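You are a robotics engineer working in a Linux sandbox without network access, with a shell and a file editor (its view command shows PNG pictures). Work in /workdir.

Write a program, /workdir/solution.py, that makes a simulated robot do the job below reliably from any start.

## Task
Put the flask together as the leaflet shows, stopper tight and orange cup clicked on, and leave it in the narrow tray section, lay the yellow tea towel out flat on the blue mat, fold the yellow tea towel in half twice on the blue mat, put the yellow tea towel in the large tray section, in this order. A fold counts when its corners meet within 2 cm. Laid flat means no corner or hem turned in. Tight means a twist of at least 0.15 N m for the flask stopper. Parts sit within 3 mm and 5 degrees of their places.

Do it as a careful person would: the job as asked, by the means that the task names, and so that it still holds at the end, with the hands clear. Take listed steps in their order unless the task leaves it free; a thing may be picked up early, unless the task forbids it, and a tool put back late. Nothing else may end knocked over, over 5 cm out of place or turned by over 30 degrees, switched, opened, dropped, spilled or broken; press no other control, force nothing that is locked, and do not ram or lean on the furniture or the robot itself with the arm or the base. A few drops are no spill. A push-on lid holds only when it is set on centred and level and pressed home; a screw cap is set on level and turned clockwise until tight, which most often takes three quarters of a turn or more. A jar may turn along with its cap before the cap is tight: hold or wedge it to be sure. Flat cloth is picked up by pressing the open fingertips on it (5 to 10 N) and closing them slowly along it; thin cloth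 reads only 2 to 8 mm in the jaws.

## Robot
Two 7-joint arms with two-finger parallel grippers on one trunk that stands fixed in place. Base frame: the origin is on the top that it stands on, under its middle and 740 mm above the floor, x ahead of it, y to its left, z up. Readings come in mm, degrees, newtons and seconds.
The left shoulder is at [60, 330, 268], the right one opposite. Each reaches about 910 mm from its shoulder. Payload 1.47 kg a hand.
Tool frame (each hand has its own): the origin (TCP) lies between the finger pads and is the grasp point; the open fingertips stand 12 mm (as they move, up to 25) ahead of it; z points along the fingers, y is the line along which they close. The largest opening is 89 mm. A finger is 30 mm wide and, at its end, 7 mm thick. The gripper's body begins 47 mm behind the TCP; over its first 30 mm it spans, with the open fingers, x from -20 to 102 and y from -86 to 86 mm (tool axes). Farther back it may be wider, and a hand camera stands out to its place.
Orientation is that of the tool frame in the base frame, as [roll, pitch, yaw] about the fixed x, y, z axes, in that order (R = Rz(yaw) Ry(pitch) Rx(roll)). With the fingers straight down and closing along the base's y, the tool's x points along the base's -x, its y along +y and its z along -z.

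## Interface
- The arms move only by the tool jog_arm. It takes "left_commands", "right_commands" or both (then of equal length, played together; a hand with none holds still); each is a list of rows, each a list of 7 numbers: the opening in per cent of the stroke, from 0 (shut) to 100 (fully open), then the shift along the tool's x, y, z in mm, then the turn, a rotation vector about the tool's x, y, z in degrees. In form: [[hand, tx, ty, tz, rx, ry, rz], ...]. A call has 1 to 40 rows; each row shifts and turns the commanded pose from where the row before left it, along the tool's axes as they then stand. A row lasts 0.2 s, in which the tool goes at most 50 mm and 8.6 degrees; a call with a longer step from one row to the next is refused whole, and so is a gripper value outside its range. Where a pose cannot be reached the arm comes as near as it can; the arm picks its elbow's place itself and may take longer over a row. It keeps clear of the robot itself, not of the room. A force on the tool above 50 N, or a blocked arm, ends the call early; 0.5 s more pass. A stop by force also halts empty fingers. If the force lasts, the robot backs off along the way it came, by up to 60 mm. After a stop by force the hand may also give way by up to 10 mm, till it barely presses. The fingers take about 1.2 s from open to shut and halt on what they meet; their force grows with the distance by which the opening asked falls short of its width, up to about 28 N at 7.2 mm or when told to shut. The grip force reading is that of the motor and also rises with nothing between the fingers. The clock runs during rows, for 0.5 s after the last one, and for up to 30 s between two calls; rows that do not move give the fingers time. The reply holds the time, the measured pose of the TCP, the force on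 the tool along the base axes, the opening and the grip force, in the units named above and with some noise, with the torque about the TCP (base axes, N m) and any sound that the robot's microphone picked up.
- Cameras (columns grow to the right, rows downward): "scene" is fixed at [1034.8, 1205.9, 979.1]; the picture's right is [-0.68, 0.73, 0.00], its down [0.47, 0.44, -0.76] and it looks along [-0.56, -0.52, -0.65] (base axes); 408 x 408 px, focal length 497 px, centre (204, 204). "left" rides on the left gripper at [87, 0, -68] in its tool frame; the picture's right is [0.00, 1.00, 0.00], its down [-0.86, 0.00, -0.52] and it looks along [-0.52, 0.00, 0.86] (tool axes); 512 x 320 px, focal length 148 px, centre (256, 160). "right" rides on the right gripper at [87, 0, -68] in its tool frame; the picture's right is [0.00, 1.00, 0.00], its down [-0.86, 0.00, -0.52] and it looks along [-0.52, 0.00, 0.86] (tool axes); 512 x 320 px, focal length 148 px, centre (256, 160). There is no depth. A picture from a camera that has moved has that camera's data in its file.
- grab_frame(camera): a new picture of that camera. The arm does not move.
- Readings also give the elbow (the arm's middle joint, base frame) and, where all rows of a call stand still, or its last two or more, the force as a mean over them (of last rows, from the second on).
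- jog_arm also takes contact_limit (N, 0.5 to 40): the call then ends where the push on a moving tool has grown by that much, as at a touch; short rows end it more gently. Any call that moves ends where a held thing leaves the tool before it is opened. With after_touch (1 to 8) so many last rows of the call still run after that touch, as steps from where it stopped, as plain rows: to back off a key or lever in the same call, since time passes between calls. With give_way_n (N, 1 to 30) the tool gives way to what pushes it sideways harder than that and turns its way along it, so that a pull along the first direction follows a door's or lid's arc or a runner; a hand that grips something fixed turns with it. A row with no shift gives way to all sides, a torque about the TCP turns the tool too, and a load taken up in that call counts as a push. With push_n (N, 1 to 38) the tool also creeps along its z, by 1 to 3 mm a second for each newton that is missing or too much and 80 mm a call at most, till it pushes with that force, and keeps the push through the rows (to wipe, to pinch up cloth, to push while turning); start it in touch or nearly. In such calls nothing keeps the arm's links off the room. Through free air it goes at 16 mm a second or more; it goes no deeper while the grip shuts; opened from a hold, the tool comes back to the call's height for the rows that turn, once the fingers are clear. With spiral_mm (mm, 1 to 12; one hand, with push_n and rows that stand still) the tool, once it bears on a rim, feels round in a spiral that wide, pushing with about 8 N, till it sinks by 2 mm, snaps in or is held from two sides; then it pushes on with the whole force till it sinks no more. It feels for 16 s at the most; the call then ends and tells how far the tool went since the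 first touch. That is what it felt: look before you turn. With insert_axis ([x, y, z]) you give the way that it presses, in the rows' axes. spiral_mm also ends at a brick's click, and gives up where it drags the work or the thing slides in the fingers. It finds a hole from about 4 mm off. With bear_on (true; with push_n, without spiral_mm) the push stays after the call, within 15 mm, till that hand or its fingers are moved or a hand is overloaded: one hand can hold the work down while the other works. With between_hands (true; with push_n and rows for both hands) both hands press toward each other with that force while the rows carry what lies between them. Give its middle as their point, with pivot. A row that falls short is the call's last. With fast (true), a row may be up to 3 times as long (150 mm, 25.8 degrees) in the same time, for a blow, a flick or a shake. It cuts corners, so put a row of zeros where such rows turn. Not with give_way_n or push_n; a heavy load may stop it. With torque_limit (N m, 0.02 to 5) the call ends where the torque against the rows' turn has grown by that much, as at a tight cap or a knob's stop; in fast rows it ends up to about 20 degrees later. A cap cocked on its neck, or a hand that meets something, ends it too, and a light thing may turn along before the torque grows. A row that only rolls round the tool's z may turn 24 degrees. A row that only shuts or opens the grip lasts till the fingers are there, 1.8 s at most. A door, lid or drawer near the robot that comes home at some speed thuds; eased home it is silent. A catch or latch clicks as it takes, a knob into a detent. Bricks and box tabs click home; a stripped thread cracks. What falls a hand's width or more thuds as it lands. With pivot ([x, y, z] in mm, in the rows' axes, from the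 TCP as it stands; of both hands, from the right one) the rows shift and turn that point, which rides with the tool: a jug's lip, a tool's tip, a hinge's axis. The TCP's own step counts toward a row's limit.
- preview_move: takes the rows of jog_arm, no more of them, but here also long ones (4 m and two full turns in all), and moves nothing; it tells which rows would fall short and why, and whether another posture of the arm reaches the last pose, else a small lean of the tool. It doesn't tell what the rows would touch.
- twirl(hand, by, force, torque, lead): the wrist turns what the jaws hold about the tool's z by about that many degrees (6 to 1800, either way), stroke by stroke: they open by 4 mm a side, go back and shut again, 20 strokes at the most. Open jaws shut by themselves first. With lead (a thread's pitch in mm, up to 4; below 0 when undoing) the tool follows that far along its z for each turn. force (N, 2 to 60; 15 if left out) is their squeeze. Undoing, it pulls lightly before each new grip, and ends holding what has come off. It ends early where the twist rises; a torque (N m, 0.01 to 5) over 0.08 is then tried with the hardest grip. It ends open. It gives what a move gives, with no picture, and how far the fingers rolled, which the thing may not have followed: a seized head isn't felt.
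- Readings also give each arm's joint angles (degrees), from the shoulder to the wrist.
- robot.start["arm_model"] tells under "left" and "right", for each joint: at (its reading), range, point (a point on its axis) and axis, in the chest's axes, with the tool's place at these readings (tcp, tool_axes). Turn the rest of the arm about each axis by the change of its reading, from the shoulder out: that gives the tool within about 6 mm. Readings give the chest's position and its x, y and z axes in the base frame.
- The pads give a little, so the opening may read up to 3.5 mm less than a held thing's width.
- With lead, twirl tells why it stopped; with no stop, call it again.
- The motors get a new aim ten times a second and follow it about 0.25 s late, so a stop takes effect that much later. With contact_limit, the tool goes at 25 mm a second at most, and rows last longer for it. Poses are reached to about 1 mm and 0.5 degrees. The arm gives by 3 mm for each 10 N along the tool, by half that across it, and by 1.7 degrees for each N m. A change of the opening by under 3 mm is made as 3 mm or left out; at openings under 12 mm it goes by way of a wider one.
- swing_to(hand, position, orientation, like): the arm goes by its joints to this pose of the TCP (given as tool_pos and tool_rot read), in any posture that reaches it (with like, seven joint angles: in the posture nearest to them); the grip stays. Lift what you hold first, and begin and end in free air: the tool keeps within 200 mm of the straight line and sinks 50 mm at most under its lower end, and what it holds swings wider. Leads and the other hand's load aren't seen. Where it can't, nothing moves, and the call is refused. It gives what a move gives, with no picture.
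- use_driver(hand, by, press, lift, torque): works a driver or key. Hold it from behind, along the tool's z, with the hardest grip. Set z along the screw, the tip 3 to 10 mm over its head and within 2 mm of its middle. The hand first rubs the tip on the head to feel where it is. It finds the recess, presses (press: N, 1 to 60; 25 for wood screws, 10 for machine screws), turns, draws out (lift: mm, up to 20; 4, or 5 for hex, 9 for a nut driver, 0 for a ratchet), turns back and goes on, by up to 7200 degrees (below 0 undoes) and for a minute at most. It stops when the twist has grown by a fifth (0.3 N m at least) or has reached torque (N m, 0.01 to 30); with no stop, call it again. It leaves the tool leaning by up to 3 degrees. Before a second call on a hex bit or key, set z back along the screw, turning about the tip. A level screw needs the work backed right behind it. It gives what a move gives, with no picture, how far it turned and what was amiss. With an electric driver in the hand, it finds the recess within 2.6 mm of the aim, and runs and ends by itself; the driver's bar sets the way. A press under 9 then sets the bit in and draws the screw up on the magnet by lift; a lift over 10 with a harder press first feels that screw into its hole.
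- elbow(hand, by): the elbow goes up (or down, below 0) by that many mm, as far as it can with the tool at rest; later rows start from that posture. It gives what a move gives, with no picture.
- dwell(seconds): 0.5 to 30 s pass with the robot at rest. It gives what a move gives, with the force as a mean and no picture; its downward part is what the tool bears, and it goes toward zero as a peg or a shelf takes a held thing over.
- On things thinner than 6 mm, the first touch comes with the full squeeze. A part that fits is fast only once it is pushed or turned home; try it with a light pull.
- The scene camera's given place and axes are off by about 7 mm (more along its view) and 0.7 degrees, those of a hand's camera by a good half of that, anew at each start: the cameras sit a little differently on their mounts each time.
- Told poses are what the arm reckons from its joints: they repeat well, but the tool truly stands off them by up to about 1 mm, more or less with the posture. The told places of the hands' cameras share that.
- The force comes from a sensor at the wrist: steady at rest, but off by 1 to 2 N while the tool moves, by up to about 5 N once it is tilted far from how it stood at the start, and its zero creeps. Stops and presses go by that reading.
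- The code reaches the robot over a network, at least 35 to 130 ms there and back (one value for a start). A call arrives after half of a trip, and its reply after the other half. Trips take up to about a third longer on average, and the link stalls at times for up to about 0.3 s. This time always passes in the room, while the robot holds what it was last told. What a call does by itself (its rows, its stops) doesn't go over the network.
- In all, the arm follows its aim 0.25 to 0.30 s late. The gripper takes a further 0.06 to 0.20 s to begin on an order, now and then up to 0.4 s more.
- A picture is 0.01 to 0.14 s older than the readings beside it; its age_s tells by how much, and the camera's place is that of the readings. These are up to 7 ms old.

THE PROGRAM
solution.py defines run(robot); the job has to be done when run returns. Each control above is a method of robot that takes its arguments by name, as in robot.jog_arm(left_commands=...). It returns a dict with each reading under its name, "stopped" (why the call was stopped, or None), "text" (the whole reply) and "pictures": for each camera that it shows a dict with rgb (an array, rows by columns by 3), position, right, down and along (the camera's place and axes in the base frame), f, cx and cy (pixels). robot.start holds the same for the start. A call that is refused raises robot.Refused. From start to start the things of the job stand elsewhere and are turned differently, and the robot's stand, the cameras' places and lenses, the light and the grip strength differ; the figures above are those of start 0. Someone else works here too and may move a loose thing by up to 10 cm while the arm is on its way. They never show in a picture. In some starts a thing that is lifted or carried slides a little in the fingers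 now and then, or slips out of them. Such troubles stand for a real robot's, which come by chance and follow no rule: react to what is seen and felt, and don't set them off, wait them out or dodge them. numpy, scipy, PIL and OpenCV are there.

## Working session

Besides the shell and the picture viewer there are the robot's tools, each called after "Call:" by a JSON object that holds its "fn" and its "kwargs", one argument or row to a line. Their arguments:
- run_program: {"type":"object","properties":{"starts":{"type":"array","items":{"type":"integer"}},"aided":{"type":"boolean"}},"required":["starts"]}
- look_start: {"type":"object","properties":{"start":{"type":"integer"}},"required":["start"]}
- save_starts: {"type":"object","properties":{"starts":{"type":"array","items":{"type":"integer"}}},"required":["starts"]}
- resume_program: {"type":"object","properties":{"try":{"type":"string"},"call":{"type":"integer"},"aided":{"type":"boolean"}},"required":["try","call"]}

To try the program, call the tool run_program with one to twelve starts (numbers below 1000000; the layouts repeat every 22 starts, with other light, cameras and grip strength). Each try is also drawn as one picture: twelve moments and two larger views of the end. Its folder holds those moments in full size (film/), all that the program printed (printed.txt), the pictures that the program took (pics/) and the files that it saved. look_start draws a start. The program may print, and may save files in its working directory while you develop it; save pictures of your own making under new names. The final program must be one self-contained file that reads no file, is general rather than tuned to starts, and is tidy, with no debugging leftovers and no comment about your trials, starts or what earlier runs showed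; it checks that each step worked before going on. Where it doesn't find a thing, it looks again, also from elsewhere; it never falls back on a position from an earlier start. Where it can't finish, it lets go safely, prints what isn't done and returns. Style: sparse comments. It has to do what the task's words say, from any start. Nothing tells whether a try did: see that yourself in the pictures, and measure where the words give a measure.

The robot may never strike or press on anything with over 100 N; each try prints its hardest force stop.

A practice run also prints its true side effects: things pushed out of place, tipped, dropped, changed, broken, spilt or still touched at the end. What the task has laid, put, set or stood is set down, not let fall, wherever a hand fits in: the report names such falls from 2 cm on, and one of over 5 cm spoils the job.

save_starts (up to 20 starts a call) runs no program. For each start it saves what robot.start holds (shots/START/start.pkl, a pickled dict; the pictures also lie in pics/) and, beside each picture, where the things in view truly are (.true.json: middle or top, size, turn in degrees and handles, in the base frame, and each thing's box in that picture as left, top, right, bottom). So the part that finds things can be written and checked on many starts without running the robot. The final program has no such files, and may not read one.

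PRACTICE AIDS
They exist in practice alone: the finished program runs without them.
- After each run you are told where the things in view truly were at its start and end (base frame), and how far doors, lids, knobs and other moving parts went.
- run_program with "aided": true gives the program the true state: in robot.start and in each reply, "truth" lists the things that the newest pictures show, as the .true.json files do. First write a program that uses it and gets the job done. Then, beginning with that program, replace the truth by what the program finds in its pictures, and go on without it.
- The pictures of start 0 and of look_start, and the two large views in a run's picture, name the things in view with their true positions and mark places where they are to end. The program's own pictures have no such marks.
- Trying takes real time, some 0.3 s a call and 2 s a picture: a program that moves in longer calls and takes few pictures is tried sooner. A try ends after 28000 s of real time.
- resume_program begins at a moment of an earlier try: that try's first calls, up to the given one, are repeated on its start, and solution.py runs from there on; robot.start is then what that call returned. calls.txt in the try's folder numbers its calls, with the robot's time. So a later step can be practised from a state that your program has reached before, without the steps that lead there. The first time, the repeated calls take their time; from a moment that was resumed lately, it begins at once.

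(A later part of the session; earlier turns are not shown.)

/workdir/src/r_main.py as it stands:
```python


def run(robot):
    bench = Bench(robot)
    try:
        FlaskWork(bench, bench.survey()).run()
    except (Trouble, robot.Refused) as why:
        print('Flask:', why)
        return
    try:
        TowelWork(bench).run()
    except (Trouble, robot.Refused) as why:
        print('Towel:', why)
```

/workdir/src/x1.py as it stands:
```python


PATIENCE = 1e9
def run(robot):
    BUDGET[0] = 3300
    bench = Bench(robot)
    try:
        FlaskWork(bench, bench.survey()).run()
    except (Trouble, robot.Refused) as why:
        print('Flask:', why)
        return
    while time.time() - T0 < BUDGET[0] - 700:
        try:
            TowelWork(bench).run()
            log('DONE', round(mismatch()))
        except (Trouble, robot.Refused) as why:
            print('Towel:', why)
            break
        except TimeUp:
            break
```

Call:
{"fn": "run_program", "kwargs": {
  "starts": [69,70,71,72,73,74,75,76,77,78,79,80],
  "aided": true
}}

```text
start 69: the program ran to its end; ended at 1541 s after 765 calls; force stops 0; side effects: none; picture: runs/059_start69/film.png
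truly, at the start (base frame, mm): narrow tray section top [162.0, 831.0, 6.0], turned 86.0 degrees; flask body middle [105.0, 636.0, 68.0], turned 94.0 degrees; tea strainer middle [302.0, 665.0, 21.0], turned -43.0 degrees; white cup middle [396.0, 630.0, 20.0], turned 4.0 degrees; flask stopper middle [496.0, 543.0, 16.0], turned -124.0 degrees; orange cup middle [238.0, 635.0, 26.0], turned 84.0 degrees; yellow tea towel middle [232.0, 372.0, 22.0], its own corners [[264.0, 341.0, 2.0], [176.0, 303.0, 2.0], [242.0, 359.0, 56.0], [319.0, 497.0, 3.0]], 24% lying open; blue mat top [267.0, 327.0, 1.0], turned 90.0 degrees; large tray section top [330.0, 819.0, 6.0], turned 86.0 degrees; flask leaflet middle [-76.0, 680.0, 133.0], turned 87.0 degrees; green shorts middle [281.0, -72.0, 30.0], its own corners (two of the hem, then the upper outer ends) [[232.0, -30.0, 1.0], [252.0, -138.0, 1.0], [270.0, -158.0, 35.0], [178.0, -68.0, 2.0]], the middle of its top edge [308.0, -154.0, 49.0], 23% lying open; picnic tray middle [288.0, 822.0, 14.0], turned 86.0 degrees
truly, at the end (base frame, mm): narrow tray section top [162.0, 831.0, 6.0], turned 86.0 degrees; flask body middle [167.0, 881.0, 74.0], turned 95.0 degrees; orange cup middle [167.0, 881.0, 144.0], turned 84.0 degrees; yellow tea towel middle [327.0, 826.0, 10.0], its own corners [[425.0, 750.0, 19.0], [426.0, 746.0, 11.0], [414.0, 745.0, 12.0], [424.0, 751.0, 7.0]], 26% lying open; blue mat top [267.0, 327.0, 1.0], turned 90.0 degrees; large tray section top [330.0, 819.0, 6.0], turned 86.0 degrees; picnic tray middle [288.0, 822.0, 14.0], turned 86.0 degrees; green shorts middle [281.0, -72.0, 30.0], its own corners (two of the hem, then the upper outer ends) [[232.0, -30.0, 1.0], [252.0, -138.0, 1.0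], [270.0, -158.0, 35.0], [178.0, -68.0, 2.0]], the middle of its top edge [308.0, -154.0, 49.0], 23% lying open; long divider middle [172.0, 1161.0, 27.0], turned 180.0 degrees; short divider middle [172.0, 1193.0, 27.0], turned -180.0 degrees; folded beige shorts middle [286.0, -433.0, 24.0], turned 91.0 degrees; folded blue shorts middle [294.0, -430.0, 8.0], turned 89.0 degrees; short divider middle [172.0, 1225.0, 27.0], turned -180.0 degrees

start 70: the program ran to its end; ended at 1440 s after 735 calls; force stops 0; side effects: none; picture: runs/059_start70/film.png
truly, at the start (base frame, mm): narrow tray section top [147.0, 817.0, 6.0], turned 95.0 degrees; flask body middle [84.0, 646.0, 68.0], turned -161.0 degrees; tea strainer middle [474.0, 630.0, 21.0], turned -133.0 degrees; white cup middle [248.0, 626.0, 20.0], turned 17.0 degrees; flask stopper middle [356.0, 645.0, 16.0], turned -67.0 degrees; orange cup middle [169.0, 645.0, 26.0], turned 98.0 degrees; yellow tea towel middle [300.0, 405.0, 18.0], its own corners [[337.0, 373.0, 2.0], [264.0, 321.0, 2.0], [177.0, 522.0, 2.0], [395.0, 544.0, 2.0]], 32% lying open; blue mat top [267.0, 327.0, 1.0], turned 90.0 degrees; large tray section top [316.0, 831.0, 6.0], turned 95.0 degrees; flask leaflet middle [-75.0, 638.0, 133.0], turned 89.0 degrees; green shorts middle [281.0, -72.0, 30.0], its own corners (two of the hem, then the upper outer ends) [[232.0, -30.0, 1.0], [252.0, -138.0, 1.0], [270.0, -158.0, 35.0], [178.0, -68.0, 2.0]], the middle of its top edge [308.0, -154.0, 49.0], 23% lying open; picnic tray middle [274.0, 827.0, 14.0], turned 95.0 degrees
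truly, at the end (base frame, mm): narrow tray section top [147.0, 817.0, 6.0], turned 95.0 degrees; flask body middle [144.0, 865.0, 74.0], turned -164.0 degrees; orange cup middle [144.0, 865.0, 144.0], turned 128.0 degrees; yellow tea towel middle [348.0, 352.0, 4.0], its own corners [[220.0, 573.0, 2.0], [480.0, 530.0, 12.0], [484.0, 126.0, 2.0], [206.0, 146.0, 2.0]], 91% lying open; blue mat top [267.0, 327.0, 1.0], turned 90.0 degrees; large tray section top [316.0, 831.0, 6.0], turned 95.0 degrees; green shorts middle [280.0, -71.0, 30.0], its own corners (two of the hem, then the upper outer ends) [[232.0, -30.0, 1.0], [252.0, -138.0, 1.0], [270.0, -158.0, 35.0], [178.0, -68.0, 2.0]], the middle of its top edge [308.0, -154.0, 50.0], 24% lying open; picnic tray middle [274.0, 827.0, 14.0], turned 95.0 degrees; flask leaflet middle [-75.0, 638.0, 133.0], turned 89.0 degrees; folded beige shorts middle [286.0, -433.0, 24.0], turned 91.0 degrees; folded blue shorts middle [294.0, -430.0, 8.0], turned 89.0 degrees

start 71: the program ran to its end; ended at 1484 s after 756 calls; force stops 0; side effects: none; picture: runs/059_start71/film.png
truly, at the start (base frame, mm): narrow tray section top [173.0, 829.0, 6.0], turned 87.0 degrees; flask body middle [145.0, 653.0, 68.0], turned -177.0 degrees; tea strainer middle [419.0, 666.0, 21.0], turned 12.0 degrees; white cup middle [317.0, 652.0, 20.0], turned -90.0 degrees; flask stopper middle [433.0, 603.0, 16.0], turned -45.0 degrees; orange cup middle [245.0, 653.0, 26.0], turned 89.0 degrees; yellow tea towel middle [285.0, 378.0, 21.0], its own corners [[318.0, 351.0, 2.0], [250.0, 287.0, 3.0], [298.0, 381.0, 40.0], [339.0, 512.0, 2.0]], 25% lying open; blue mat top [267.0, 327.0, 1.0], turned 90.0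 degrees; large tray section top [342.0, 819.0, 6.0], turned 87.0 degrees; flask leaflet middle [-44.0, 669.0, 133.0], turned 85.0 degrees; green shorts middle [281.0, -72.0, 30.0], its own corners (two of the hem, then the upper outer ends) [[232.0, -30.0, 1.0], [252.0, -138.0, 1.0], [270.0, -158.0, 35.0], [178.0, -68.0, 2.0]], the middle of its top edge [308.0, -154.0, 49.0], 23% lying open; picnic tray middle [300.0, 822.0, 14.0], turned 87.0 degrees
truly, at the end (base frame, mm): narrow tray section top [173.0, 829.0, 6.0], turned 87.0 degrees; flask body middle [177.0, 874.0, 74.0], turned -177.0 degrees; orange cup middle [177.0, 874.0, 144.0], turned 62.0 degrees; yellow tea towel middle [342.0, 815.0, 13.0], its own corners [[415.0, 745.0, 7.0], [439.0, 754.0, 7.0], [423.0, 747.0, 11.0], [431.0, 747.0, 18.0]], 22% lying open; blue mat top [267.0, 327.0, 1.0], turned 90.0 degrees; large tray section top [342.0, 819.0, 6.0], turned 87.0 degrees; picnic tray middle [300.0, 822.0, 14.0], turned 87.0 degrees; green shorts middle [281.0, -72.0, 30.0], its own corners (two of the hem, then the upper outer ends) [[232.0, -30.0, 1.0], [252.0, -138.0, 1.0], [270.0, -158.0, 35.0], [178.0, -68.0, 2.0]], the middle of its top edge [308.0, -154.0, 49.0], 24% lying open; long divider middle [172.0, 1161.0, 27.0], turned 180.0 degrees; short divider middle [172.0, 1193.0, 27.0], turned -180.0 degrees; folded beige shorts middle [286.0, -433.0, 24.0], turned 91.0 degrees; folded blue shorts middle [294.0, -430.0, 8.0], turned 89.0 degrees

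start 72: the program ran to its end; ended at 1406 s after 728 calls; force stops 0; side effects: none; picture: runs/059_start72/film.png
truly, at the start (base frame, mm): narrow tray section top [160.0, 812.0, 6.0], turned 91.0 degrees; flask body middle [115.0, 656.0, 68.0], turned 179.0 degrees; tea strainer middle [459.0, 673.0, 21.0], turned 80.0 degrees; white cup middle [429.0, 599.0, 21.0], turned 141.0 degrees; flask stopper middle [217.0, 635.0, 16.0], turned 55.0 degrees; orange cup middle [324.0, 648.0, 26.0], turned -12.0 degrees; yellow tea towel middle [315.0, 409.0, 23.0], its own corners [[369.0, 372.0, 2.0], [273.0, 313.0, 2.0], [314.0, 390.0, 55.0], [393.0, 537.0, 2.0]], 22% lying open; blue mat top [267.0, 327.0, 1.0], turned 90.0 degrees; large tray section top [329.0, 814.0, 6.0], turned 91.0 degrees; flask leaflet middle [-46.0, 714.0, 133.0], turned 90.0 degrees; green shorts middle [281.0, -72.0, 30.0], its own corners (two of the hem, then the upper outer ends) [[232.0, -30.0, 1.0], [252.0, -138.0, 1.0], [270.0, -158.0, 35.0], [178.0, -68.0, 2.0]], the middle of its top edge [308.0, -154.0, 49.0], 23% lying open; picnic tray middle [287.0, 813.0, 14.0], turned 91.0 degrees
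truly, at the end (base frame, mm): narrow tray section top [160.0, 812.0, 6.0], turned 91.0 degrees; flask body middle [165.0, 858.0, 74.0], turned 165.0 degrees; orange cup middle [165.0, 858.0, 144.0], turned 58.0 degrees; yellow tea towel middle [345.0, 329.0, 3.0], its own corners [[485.0, 552.0, 4.0], [197.0, 540.0, 3.0], [210.0, 105.0, 2.0], [466.0, 123.0, 2.0]], 98% lying open; blue mat top [267.0, 327.0, 1.0], turned 90.0 degrees; large tray section top [329.0, 814.0, 6.0], turned 91.0 degrees; green shorts middle [281.0, -72.0, 30.0], its own corners (two of the hem, then the upper outer ends) [[232.0, -30.0, 1.0], [252.0, -138.0, 1.0], [270.0, -158.0, 35.0], [178.0, -68.0, 2.0]], the middle of its top edge [308.0, -154.0, 49.0], 23% lying open; picnic tray middle [287.0, 814.0, 14.0], turned 91.0 degrees; flask leaflet middle [-46.0, 714.0, 133.0], turned 90.0 degrees; folded beige shorts middle [286.0, -433.0, 24.0], turned 91.0 degrees; folded blue shorts middle [294.0, -430.0, 8.0], turned 89.0 degrees

start 73: the program ran to its end; ended at 1424 s after 739 calls; force stops 2, the hardest at 52 N; side effects: none; picture: runs/059_start73/film.png
truly, at the start (base frame, mm): narrow tray section top [174.0, 774.0, 6.0], turned 92.0 degrees; flask body middle [129.0, 602.0, 68.0], turned 78.0 degrees; tea strainer middle [499.0, 586.0, 21.0], turned 38.0 degrees; white cup middle [288.0, 591.0, 20.0], turned 71.0 degrees; flask stopper middle [398.0, 590.0, 16.0], turned -27.0 degrees; orange cup middle [211.0, 595.0, 26.0], turned 96.0 degrees; yellow tea towel middle [287.0, 313.0, 20.0], its own corners [[329.0, 278.0, 2.0], [247.0, 232.0, 2.0], [202.0, 308.0, 2.0], [369.0, 470.0, 2.0]], 30% lying open; blue mat top [267.0, 277.0,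 1.0], turned 90.0 degrees; large tray section top [343.0, 780.0, 6.0], turned 92.0 degrees; flask leaflet middle [-47.0, 659.0, 133.0], turned 88.0 degrees; picnic tray middle [301.0, 778.0, 14.0], turned 92.0 degrees; green shorts middle [281.0, -122.0, 30.0], its own corners (two of the hem, then the upper outer ends) [[232.0, -80.0, 1.0], [252.0, -188.0, 1.0], [270.0, -208.0, 35.0], [178.0, -118.0, 2.0]], the middle of its top edge [308.0, -204.0, 49.0], 23% lying open
truly, at the end (base frame, mm): narrow tray section top [174.0, 774.0, 6.0], turned 92.0 degrees; flask body middle [171.0, 818.0, 74.0], turned 75.0 degrees; orange cup middle [171.0, 818.0, 144.0], turned 96.0 degrees; yellow tea towel middle [415.0, 325.0, 5.0], its own corners [[471.0, 440.0, 9.0], [461.0, 448.0, 2.0], [526.0, 299.0, -52.0], [453.0, 454.0, 23.0]], 34% lying open; blue mat top [267.0, 277.0, 1.0], turned 90.0 degrees; large tray section top [343.0, 780.0, 6.0], turned 92.0 degrees; green shorts middle [280.0, -124.0, 30.0], its own corners (two of the hem, then the upper outer ends) [[231.0, -82.0, 1.0], [252.0, -188.0, 1.0], [270.0, -209.0, 35.0], [178.0, -119.0, 2.0]], the middle of its top edge [309.0, -205.0, 49.0], 23% lying open; picnic tray middle [301.0, 778.0, 14.0], turned 92.0 degrees

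start 74: the program ran to its end; ended at 1556 s after 796 calls; force stops 0; side effects: none; picture: runs/059_start74/film.png
truly, at the start (base frame, mm): narrow tray section top [151.0, 825.0, 6.0], turned 90.0 degrees; flask body middle [127.0, 639.0, 68.0], turned 82.0 degrees; tea strainer middle [454.0, 678.0, 21.0], turned 151.0 degrees; white cup middle [390.0, 655.0, 20.0], turned 39.0 degrees; flask stopper middle [469.0, 610.0, 16.0], turned 168.0 degrees; orange cup middle [269.0, 653.0, 26.0], turned -162.0 degrees; yellow tea towel middle [286.0, 377.0, 21.0], its own corners [[320.0, 323.0, 2.0], [236.0, 297.0, 5.0], [300.0, 359.0, 50.0], [376.0, 514.0, 3.0]], 27% lying open; blue mat top [267.0, 327.0, 1.0], turned 90.0 degrees; large tray section top [320.0, 825.0, 6.0], turned 90.0 degrees; flask leaflet middle [-73.0, 654.0, 133.0], turned 91.0 degrees; picnic tray middle [278.0, 825.0, 14.0], turned 90.0 degrees; green shorts middle [281.0, -72.0, 30.0], its own corners (two of the hem, then the upper outer ends) [[232.0, -30.0, 1.0], [252.0, -138.0, 1.0], [270.0, -158.0, 35.0], [178.0, -68.0, 2.0]], the middle of its top edge [308.0, -154.0, 49.0], 23% lying open
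truly, at the end (base frame, mm): narrow tray section top [152.0, 825.0, 6.0], turned 90.0 degrees; flask body middle [155.0, 873.0, 74.0], turned 75.0 degrees; orange cup middle [155.0, 873.0, 144.0], turned -112.0 degrees; yellow tea towel middle [321.0, 830.0, 10.0], its own corners [[425.0, 754.0, 10.0], [409.0, 750.0, 7.0], [426.0, 767.0, 16.0], [426.0, 760.0, 16.0]], 27% lying open; blue mat top [267.0, 327.0, 1.0], turned 90.0 degrees; large tray section top [321.0, 826.0, 6.0], turned 90.0 degrees; picnic tray middle [279.0, 826.0, 14.0], turned 90.0 degrees; green shorts middle [281.0, -72.0, 30.0], its own corners (two of the hem, then the upper outer ends) [[232.0, -30.0, 1.0], [252.0, -138.0, 1.0], [270.0, -158.0, 35.0], [178.0, -68.0, 2.0]], the middle of its top edge [308.0, -154.0, 49.0], 23% lying open; long divider middle [172.0, 1161.0, 27.0], turned 180.0 degrees; short divider middle [172.0, 1193.0, 27.0], turned -180.0 degrees; folded beige shorts middle [286.0, -433.0, 24.0], turned 91.0 degrees; short divider middle [172.0, 1225.0, 27.0], turned -180.0 degrees; divider stand middle [172.0, 1225.0, 10.0], turned 90.0 degrees; folded blue shorts middle [294.0, -430.0, 8.0], turned 89.0 degrees

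start 75: the program ran to its end; ended at 1414 s after 730 calls; force stops 0; side effects: none; picture: runs/059_start75/film.png
truly, at the start (base frame, mm): narrow tray section top [149.0, 815.0, 6.0], turned 93.0 degrees; flask body middle [136.0, 630.0, 68.0], turned -138.0 degrees; tea strainer middle [483.0, 784.0, 21.0], turned -160.0 degrees; white cup middle [359.0, 660.0, 20.0], turned 93.0 degrees; flask stopper middle [441.0, 619.0, 16.0], turned 165.0 degrees; orange cup middle [237.0, 642.0, 26.0], turned 90.0 degrees; yellow tea towel middle [239.0, 373.0, 21.0], its own corners [[265.0, 339.0, 2.0], [193.0, 292.0, 4.0], [263.0, 346.0, 50.0], [353.0, 489.0, 2.0]], 24% lying open; blue mat top [267.0, 327.0, 1.0], turned 90.0 degrees; large tray section top [318.0, 822.0, 6.0], turned 93.0 degrees; flask leaflet middle [-46.0, 698.0, 133.0], turned 82.0 degrees; green shorts middle [281.0, -72.0, 30.0], its own corners (two of the hem, then the upper outer ends) [[232.0, -30.0, 1.0], [252.0, -138.0, 1.0], [270.0, -158.0, 35.0], [178.0, -68.0, 2.0]], the middle of its top edge [308.0, -154.0, 49.0], 23% lying open; picnic tray middle [276.0, 820.0, 14.0], turned 93.0 degrees
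truly, at the end (base frame, mm): narrow tray section top [149.0, 815.0, 6.0], turned 93.0 degrees; flask body middle [151.0, 861.0, 74.0], turned -136.0 degrees; orange cup middle [151.0, 861.0, 144.0], turned 90.0 degrees; yellow tea towel middle [300.0, 711.0, 16.0], its own corners [[417.0, 571.0, 3.0], [422.0, 593.0, 5.0], [413.0, 772.0, 7.0], [270.0, 754.0, 20.0]], 37% lying open; blue mat top [267.0, 327.0, 1.0], turned 90.0 degrees; large tray section top [318.0, 823.0, 6.0], turned 93.0 degrees; picnic tray middle [276.0, 821.0, 14.0], turned 93.0 degrees; green shorts middle [281.0, -72.0, 30.0], its own corners (two of the hem, then the upper outer ends) [[232.0, -30.0, 1.0], [252.0, -138.0, 1.0], [270.0, -158.0, 35.0], [178.0, -68.0, 2.0]], the middle of its top edge [308.0, -154.0, 49.0], 23% lying open; long divider middle [172.0, 1161.0, 27.0], turned 180.0 degrees; short divider middle [172.0, 1193.0, 27.0], turned 180.0 degrees; flask leaflet middle [-46.0, 698.0, 133.0], turned 82.0 degrees; folded beige shorts middle [286.0, -433.0, 24.0], turned 91.0 degrees; short divider middle [172.0, 1225.0, 27.0], turned 180.0 degrees; folded blue shorts middle [294.0, -430.0, 8.0], turned 89.0 degrees

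start 76: the program ran to its end; ended at 1347 s after 657 calls; force stops 0; side effects: none; picture: runs/059_start76/film.png
truly, at the start (base frame, mm): narrow tray section top [138.0, 748.0, 6.0], turned 92.0 degrees; flask body middle [129.0, 578.0, 68.0], turned -172.0 degrees; tea strainer middle [463.0, 601.0, 21.0], turned -44.0 degrees; white cup middle [320.0, 592.0, 20.0], turned 96.0 degrees; flask stopper middle [382.0, 592.0, 16.0], turned 90.0 degrees; orange cup middle [237.0, 592.0, 26.0], turned 90.0 degrees; yellow tea towel middle [296.0, 328.0, 18.0], its own corners [[337.0, 298.0, 2.0], [254.0, 252.0, 2.0], [164.0, 336.0, 2.0], [371.0, 480.0, 2.0]], 32% lying open; blue mat top [267.0, 277.0, 1.0], turned 90.0 degrees; large tray section top [307.0, 753.0, 6.0], turned 92.0 degrees; flask leaflet middle [-58.0, 624.0, 133.0], turned 93.0 degrees; picnic tray middle [265.0, 752.0, 14.0], turned 92.0 degrees; green shorts middle [281.0, -122.0, 30.0], its own corners (two of the hem, then the upper outer ends) [[232.0, -80.0, 1.0], [252.0, -188.0, 1.0], [270.0, -208.0, 35.0], [178.0, -118.0, 2.0]], the middle of its top edge [308.0, -204.0, 49.0], 23% lying open
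truly, at the end (base frame, mm): narrow tray section top [138.0, 748.0, 6.0], turned 92.0 degrees; flask body middle [137.0, 794.0, 74.0], turned -166.0 degrees; orange cup middle [137.0, 794.0, 144.0], turned 159.0 degrees; yellow tea towel middle [351.0, 295.0, 3.0], its own corners [[496.0, 507.0, 1.0], [208.0, 512.0, 6.0], [212.0, 81.0, 10.0], [493.0, 77.0, 5.0]], 98% lying open; blue mat top [267.0, 277.0, 1.0], turned 90.0 degrees; large tray section top [307.0, 753.0, 6.0], turned 92.0 degrees; green shorts middle [281.0, -122.0, 30.0], its own corners (two of the hem, then the upper outer ends) [[232.0, -80.0, 1.0], [252.0, -188.0, 1.0], [270.0, -208.0, 35.0], [178.0, -118.0, 2.0]], the middle of its top edge [308.0, -204.0, 49.0], 23% lying open; picnic tray middle [265.0, 752.0, 14.0], turned 92.0 degrees; flask leaflet middle [-58.0, 624.0, 133.0], turned 93.0 degrees

start 77: the program ran to its end; ended at 1241 s after 569 calls; force stops 0; side effects: none; picture: runs/059_start77/film.png
truly, at the start (base frame, mm): narrow tray section top [174.0, 823.0, 6.0], turned 89.0 degrees; flask body middle [131.0, 649.0, 68.0], turned 99.0 degrees; tea strainer middle [407.0, 676.0, 21.0], turned -167.0 degrees; white cup middle [321.0, 642.0, 20.0], turned 55.0 degrees; flask stopper middle [414.0, 596.0, 16.0], turned 168.0 degrees; orange cup middle [236.0, 632.0, 26.0], turned 90.0 degrees; yellow tea towel middle [265.0, 394.0, 18.0], its own corners [[315.0, 359.0, 2.0], [261.0, 300.0, 2.0], [253.0, 391.0, 51.0], [295.0, 577.0, 2.0]], 30% lying open; blue mat top [267.0, 327.0, 1.0], turned 90.0 degrees; large tray section top [343.0, 819.0, 6.0], turned 89.0 degrees; flask leaflet middle [-61.0, 664.0, 133.0], turned 86.0 degrees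; green shorts middle [281.0, -72.0, 30.0], its own corners (two of the hem, then the upper outer ends) [[232.0, -30.0, 1.0], [252.0, -138.0, 1.0], [270.0, -158.0, 35.0], [178.0, -68.0, 2.0]], the middle of its top edge [308.0, -154.0, 49.0], 23% lying open; picnic tray middle [301.0, 820.0, 14.0], turned 89.0 degrees
truly, at the end (base frame, mm): narrow tray section top [174.0, 823.0, 6.0], turned 89.0 degrees; flask body middle [177.0, 871.0, 74.0], turned 105.0 degrees; orange cup middle [177.0, 871.0, 144.0], turned 96.0 degrees; yellow tea towel middle [292.0, 420.0, 9.0], its own corners [[245.0, 656.0, 11.0], [278.0, 505.0, 4.0], [385.0, 196.0, 11.0], [340.0, 269.0, 4.0]], 46% lying open; blue mat top [267.0, 327.0, 1.0], turned 90.0 degrees; large tray section top [343.0, 819.0, 6.0], turned 89.0 degrees; picnic tray middle [301.0, 820.0, 14.0], turned 89.0 degrees; flask leaflet middle [-61.0, 664.0, 133.0], turned 86.0 degrees; green shorts middle [281.0, -72.0, 30.0], its own corners (two of the hem, then the upper outer ends) [[232.0, -30.0, 1.0], [252.0, -138.0, 1.0], [270.0, -158.0, 35.0], [178.0, -68.0, 2.0]], the middle of its top edge [308.0, -154.0, 49.0], 23% lying open

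start 78: the program ran to its end; ended at 1366 s after 711 calls; force stops 1, the hardest at 50 N; side effects: none; picture: runs/059_start78/film.png
truly, at the start (base frame, mm): narrow tray section top [135.0, 767.0, 6.0], turned 92.0 degrees; flask body middle [128.0, 595.0, 68.0], turned -129.0 degrees; tea strainer middle [470.0, 622.0, 21.0], turned 179.0 degrees; white cup middle [325.0, 591.0, 20.0], turned 90.0 degrees; flask stopper middle [404.0, 615.0, 16.0], turned 105.0 degrees; orange cup middle [227.0, 599.0, 26.0], turned 65.0 degrees; yellow tea towel middle [309.0, 352.0, 22.0], its own corners [[358.0, 311.0, 2.0], [261.0, 276.0, 2.0], [333.0, 340.0, 49.0], [401.0, 507.0, 2.0]], 28% lying open; blue mat top [267.0, 277.0, 1.0], turned 90.0 degrees; large tray section top [304.0, 774.0, 6.0], turned 92.0 degrees; flask leaflet middle [-52.0, 670.0, 133.0], turned 86.0 degrees; green shorts middle [281.0, -122.0, 30.0], its own corners (two of the hem, then the upper outer ends) [[232.0, -80.0, 1.0], [252.0, -188.0, 1.0], [270.0, -208.0, 35.0], [178.0, -118.0, 2.0]], the middle of its top edge [308.0, -204.0, 49.0], 23% lying open; picnic tray middle [262.0, 772.0, 14.0], turned 92.0 degrees
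truly, at the end (base frame, mm): narrow tray section top [135.0, 767.0, 6.0], turned 92.0 degrees; flask body middle [137.0, 813.0, 74.0], turned -135.0 degrees; orange cup middle [137.0, 813.0, 144.0], turned 115.0 degrees; yellow tea towel middle [326.0, 353.0, 8.0], its own corners [[204.0, 566.0, 1.0], [307.0, 312.0, 23.0], [447.0, 149.0, 13.0], [347.0, 223.0, 2.0]], 41% lying open; blue mat top [267.0, 277.0, 1.0], turned 90.0 degrees; large tray section top [304.0, 774.0, 6.0], turned 92.0 degrees; picnic tray middle [262.0, 772.0, 14.0], turned 92.0 degrees; flask leaflet middle [-52.0, 670.0, 133.0], turned 86.0 degrees; green shorts middle [281.0, -122.0, 30.0], its own corners (two of the hem, then the upper outer ends) [[232.0, -80.0, 1.0], [252.0, -188.0, 1.0], [270.0, -208.0, 35.0], [178.0, -118.0, 2.0]], the middle of its top edge [308.0, -204.0, 49.0], 23% lying open

start 79: the program ran to its end; ended at 1057 s after 548 calls; force stops 0; side effects: none; picture: runs/059_start79/film.png
truly, at the start (base frame, mm): narrow tray section top [175.0, 823.0, 6.0], turned 93.0 degrees; flask body middle [120.0, 658.0, 68.0], turned -94.0 degrees; tea strainer middle [450.0, 644.0, 21.0], turned -120.0 degrees; white cup middle [319.0, 632.0, 20.0], turned 102.0 degrees; flask stopper middle [393.0, 649.0, 16.0], turned 77.0 degrees; orange cup middle [201.0, 645.0, 26.0], turned 98.0 degrees; yellow tea towel middle [289.0, 390.0, 20.0], its own corners [[330.0, 377.0, 2.0], [289.0, 297.0, 3.0], [311.0, 383.0, 42.0], [320.0, 551.0, 2.0]], 26% lying open; blue mat top [267.0, 327.0, 1.0], turned 90.0 degrees; large tray section top [344.0, 832.0, 6.0], turned 93.0 degrees; flask leaflet middle [-86.0, 649.0, 133.0], turned 90.0 degrees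; green shorts middle [281.0, -72.0, 30.0], its own corners (two of the hem, then the upper outer ends) [[232.0, -30.0, 1.0], [252.0, -138.0, 1.0], [270.0, -158.0, 35.0], [178.0, -68.0, 2.0]], the middle of its top edge [308.0, -154.0, 49.0], 23% lying open; picnic tray middle [302.0, 830.0, 14.0], turned 93.0 degrees
truly, at the end (base frame, mm): narrow tray section top [175.0, 823.0, 6.0], turned 93.0 degrees; flask body middle [176.0, 870.0, 74.0], turned -105.0 degrees; orange cup middle [176.0, 870.0, 144.0], turned 102.0 degrees; yellow tea towel middle [355.0, 830.0, 11.0], its own corners [[461.0, 774.0, 12.0], [463.0, 773.0, 10.0], [462.0, 772.0, 8.0], [460.0, 779.0, 7.0]], 25% lying open; blue mat top [267.0, 327.0, 1.0], turned 90.0 degrees; large tray section top [344.0, 832.0, 6.0], turned 93.0 degrees; picnic tray middle [302.0, 830.0, 14.0], turned 93.0 degrees; green shorts middle [281.0, -72.0, 30.0], its own corners (two of the hem, then the upper outer ends) [[232.0, -30.0, 1.0], [252.0, -138.0, 1.0], [270.0, -158.0, 35.0], [178.0, -68.0, 2.0]], the middle of its top edge [308.0, -154.0, 49.0], 23% lying open; long divider middle [172.0, 1161.0, 27.0], turned 180.0 degrees; short divider middle [172.0, 1193.0, 27.0], turned 180.0 degrees; folded beige shorts middle [286.0, -433.0, 24.0], turned 91.0 degrees; folded blue shorts middle [294.0, -430.0, 8.0], turned 89.0 degrees

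start 80: the program ran to its end; ended at 181 s after 114 calls; force stops 0; side effects: flask is still touched; picture: runs/059_start80/film.png
truly, at the start (base frame, mm): narrow tray section top [149.0, 790.0, 6.0], turned 90.0 degrees; flask body middle [136.0, 625.0, 68.0], turned -32.0 degrees; tea strainer middle [458.0, 636.0, 21.0], turned 97.0 degrees; white cup middle [308.0, 632.0, 20.0], turned 91.0 degrees; flask stopper middle [373.0, 637.0, 16.0], turned -154.0 degrees; orange cup middle [237.0, 623.0, 26.0], turned 172.0 degrees; yellow tea towel middle [284.0, 381.0, 22.0], its own corners [[330.0, 365.0, 2.0], [276.0, 288.0, 2.0], [311.0, 390.0, 53.0], [295.0, 526.0, 2.0]], 24% lying open; blue mat top [267.0, 327.0, 1.0], turned 90.0 degrees; large tray section top [318.0, 790.0, 6.0], turned 90.0 degrees; flask leaflet middle [-78.0, 678.0, 133.0], turned 90.0 degrees; green shorts middle [281.0, -72.0, 30.0], its own corners (two of the hem, then the upper outer ends) [[232.0, -30.0, 1.0], [252.0, -138.0, 1.0], [270.0, -158.0, 35.0], [178.0, -68.0, 2.0]], the middle of its top edge [308.0, -154.0, 49.0], 23% lying open; picnic tray middle [276.0, 790.0, 14.0], turned 90.0 degrees
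truly, at the end (base frame, mm): narrow tray section top [149.0, 790.0, 6.0], turned 90.0 degrees; flask body middle [435.0, 203.0, 69.0], turned -112.0 degrees; tea strainer middle [428.0, 300.0, 12.0], turned 18.0 degrees; white cup middle [308.0, 632.0, 20.0], turned 91.0 degrees; flask stopper middle [373.0, 637.0, 16.0], turned -154.0 degrees; orange cup middle [237.0, 623.0, 26.0], turned 172.0 degrees; yellow tea towel middle [284.0, 381.0, 22.0], its own corners [[330.0, 365.0, 2.0], [276.0, 288.0, 2.0], [311.0, 390.0, 53.0], [295.0, 526.0, 2.0]], 24% lying open; blue mat top [267.0, 327.0, 1.0], turned 90.0 degrees; large tray section top [318.0, 790.0, 6.0], turned 90.0 degrees; green shorts middle [281.0, -72.0, 30.0], its own corners (two of the hem, then the upper outer ends) [[232.0, -30.0, 1.0], [252.0, -138.0, 1.0], [270.0, -158.0, 35.0], [178.0, -68.0, 2.0]], the middle of its top edge [308.0, -154.0, 49.0], 23% lying open
Flask: the strainer was not found
```

```bash
cd /workdir; wc -l src/*; cat mk.sh; cat x1.py; cat r_main.py
```

```text
   62 src/a_head.py
  231 src/b_motion.py
  206 src/c_view.py
  140 src/d_things.py
  154 src/e_cloth.py
   66 src/f_bench.py
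  250 src/g_flask.py
  448 src/h_towel.py
   13 src/r_main.py
   20 src/x1.py
   11 src/x2.py
   47 src/x3.py
   42 src/x4.py
   90 src/z_dev.py
 1780 total
#!/bin/bash
# usage: mk.sh files...   (dev build)
cd /workdir/src; cat a_head.py b_motion.py c_view.py d_things.py e_cloth.py f_bench.py g_flask.py $(ls h_towel.py 2>/dev/null) z_dev.py "$@" > ../solution.py
rm -rf /workdir/viz/claim*; cd ..; python3 -c "import solution"; rm -f trace.txtcat: x1.py: No such file or directory
cat: r_main.py: No such file or directory
```

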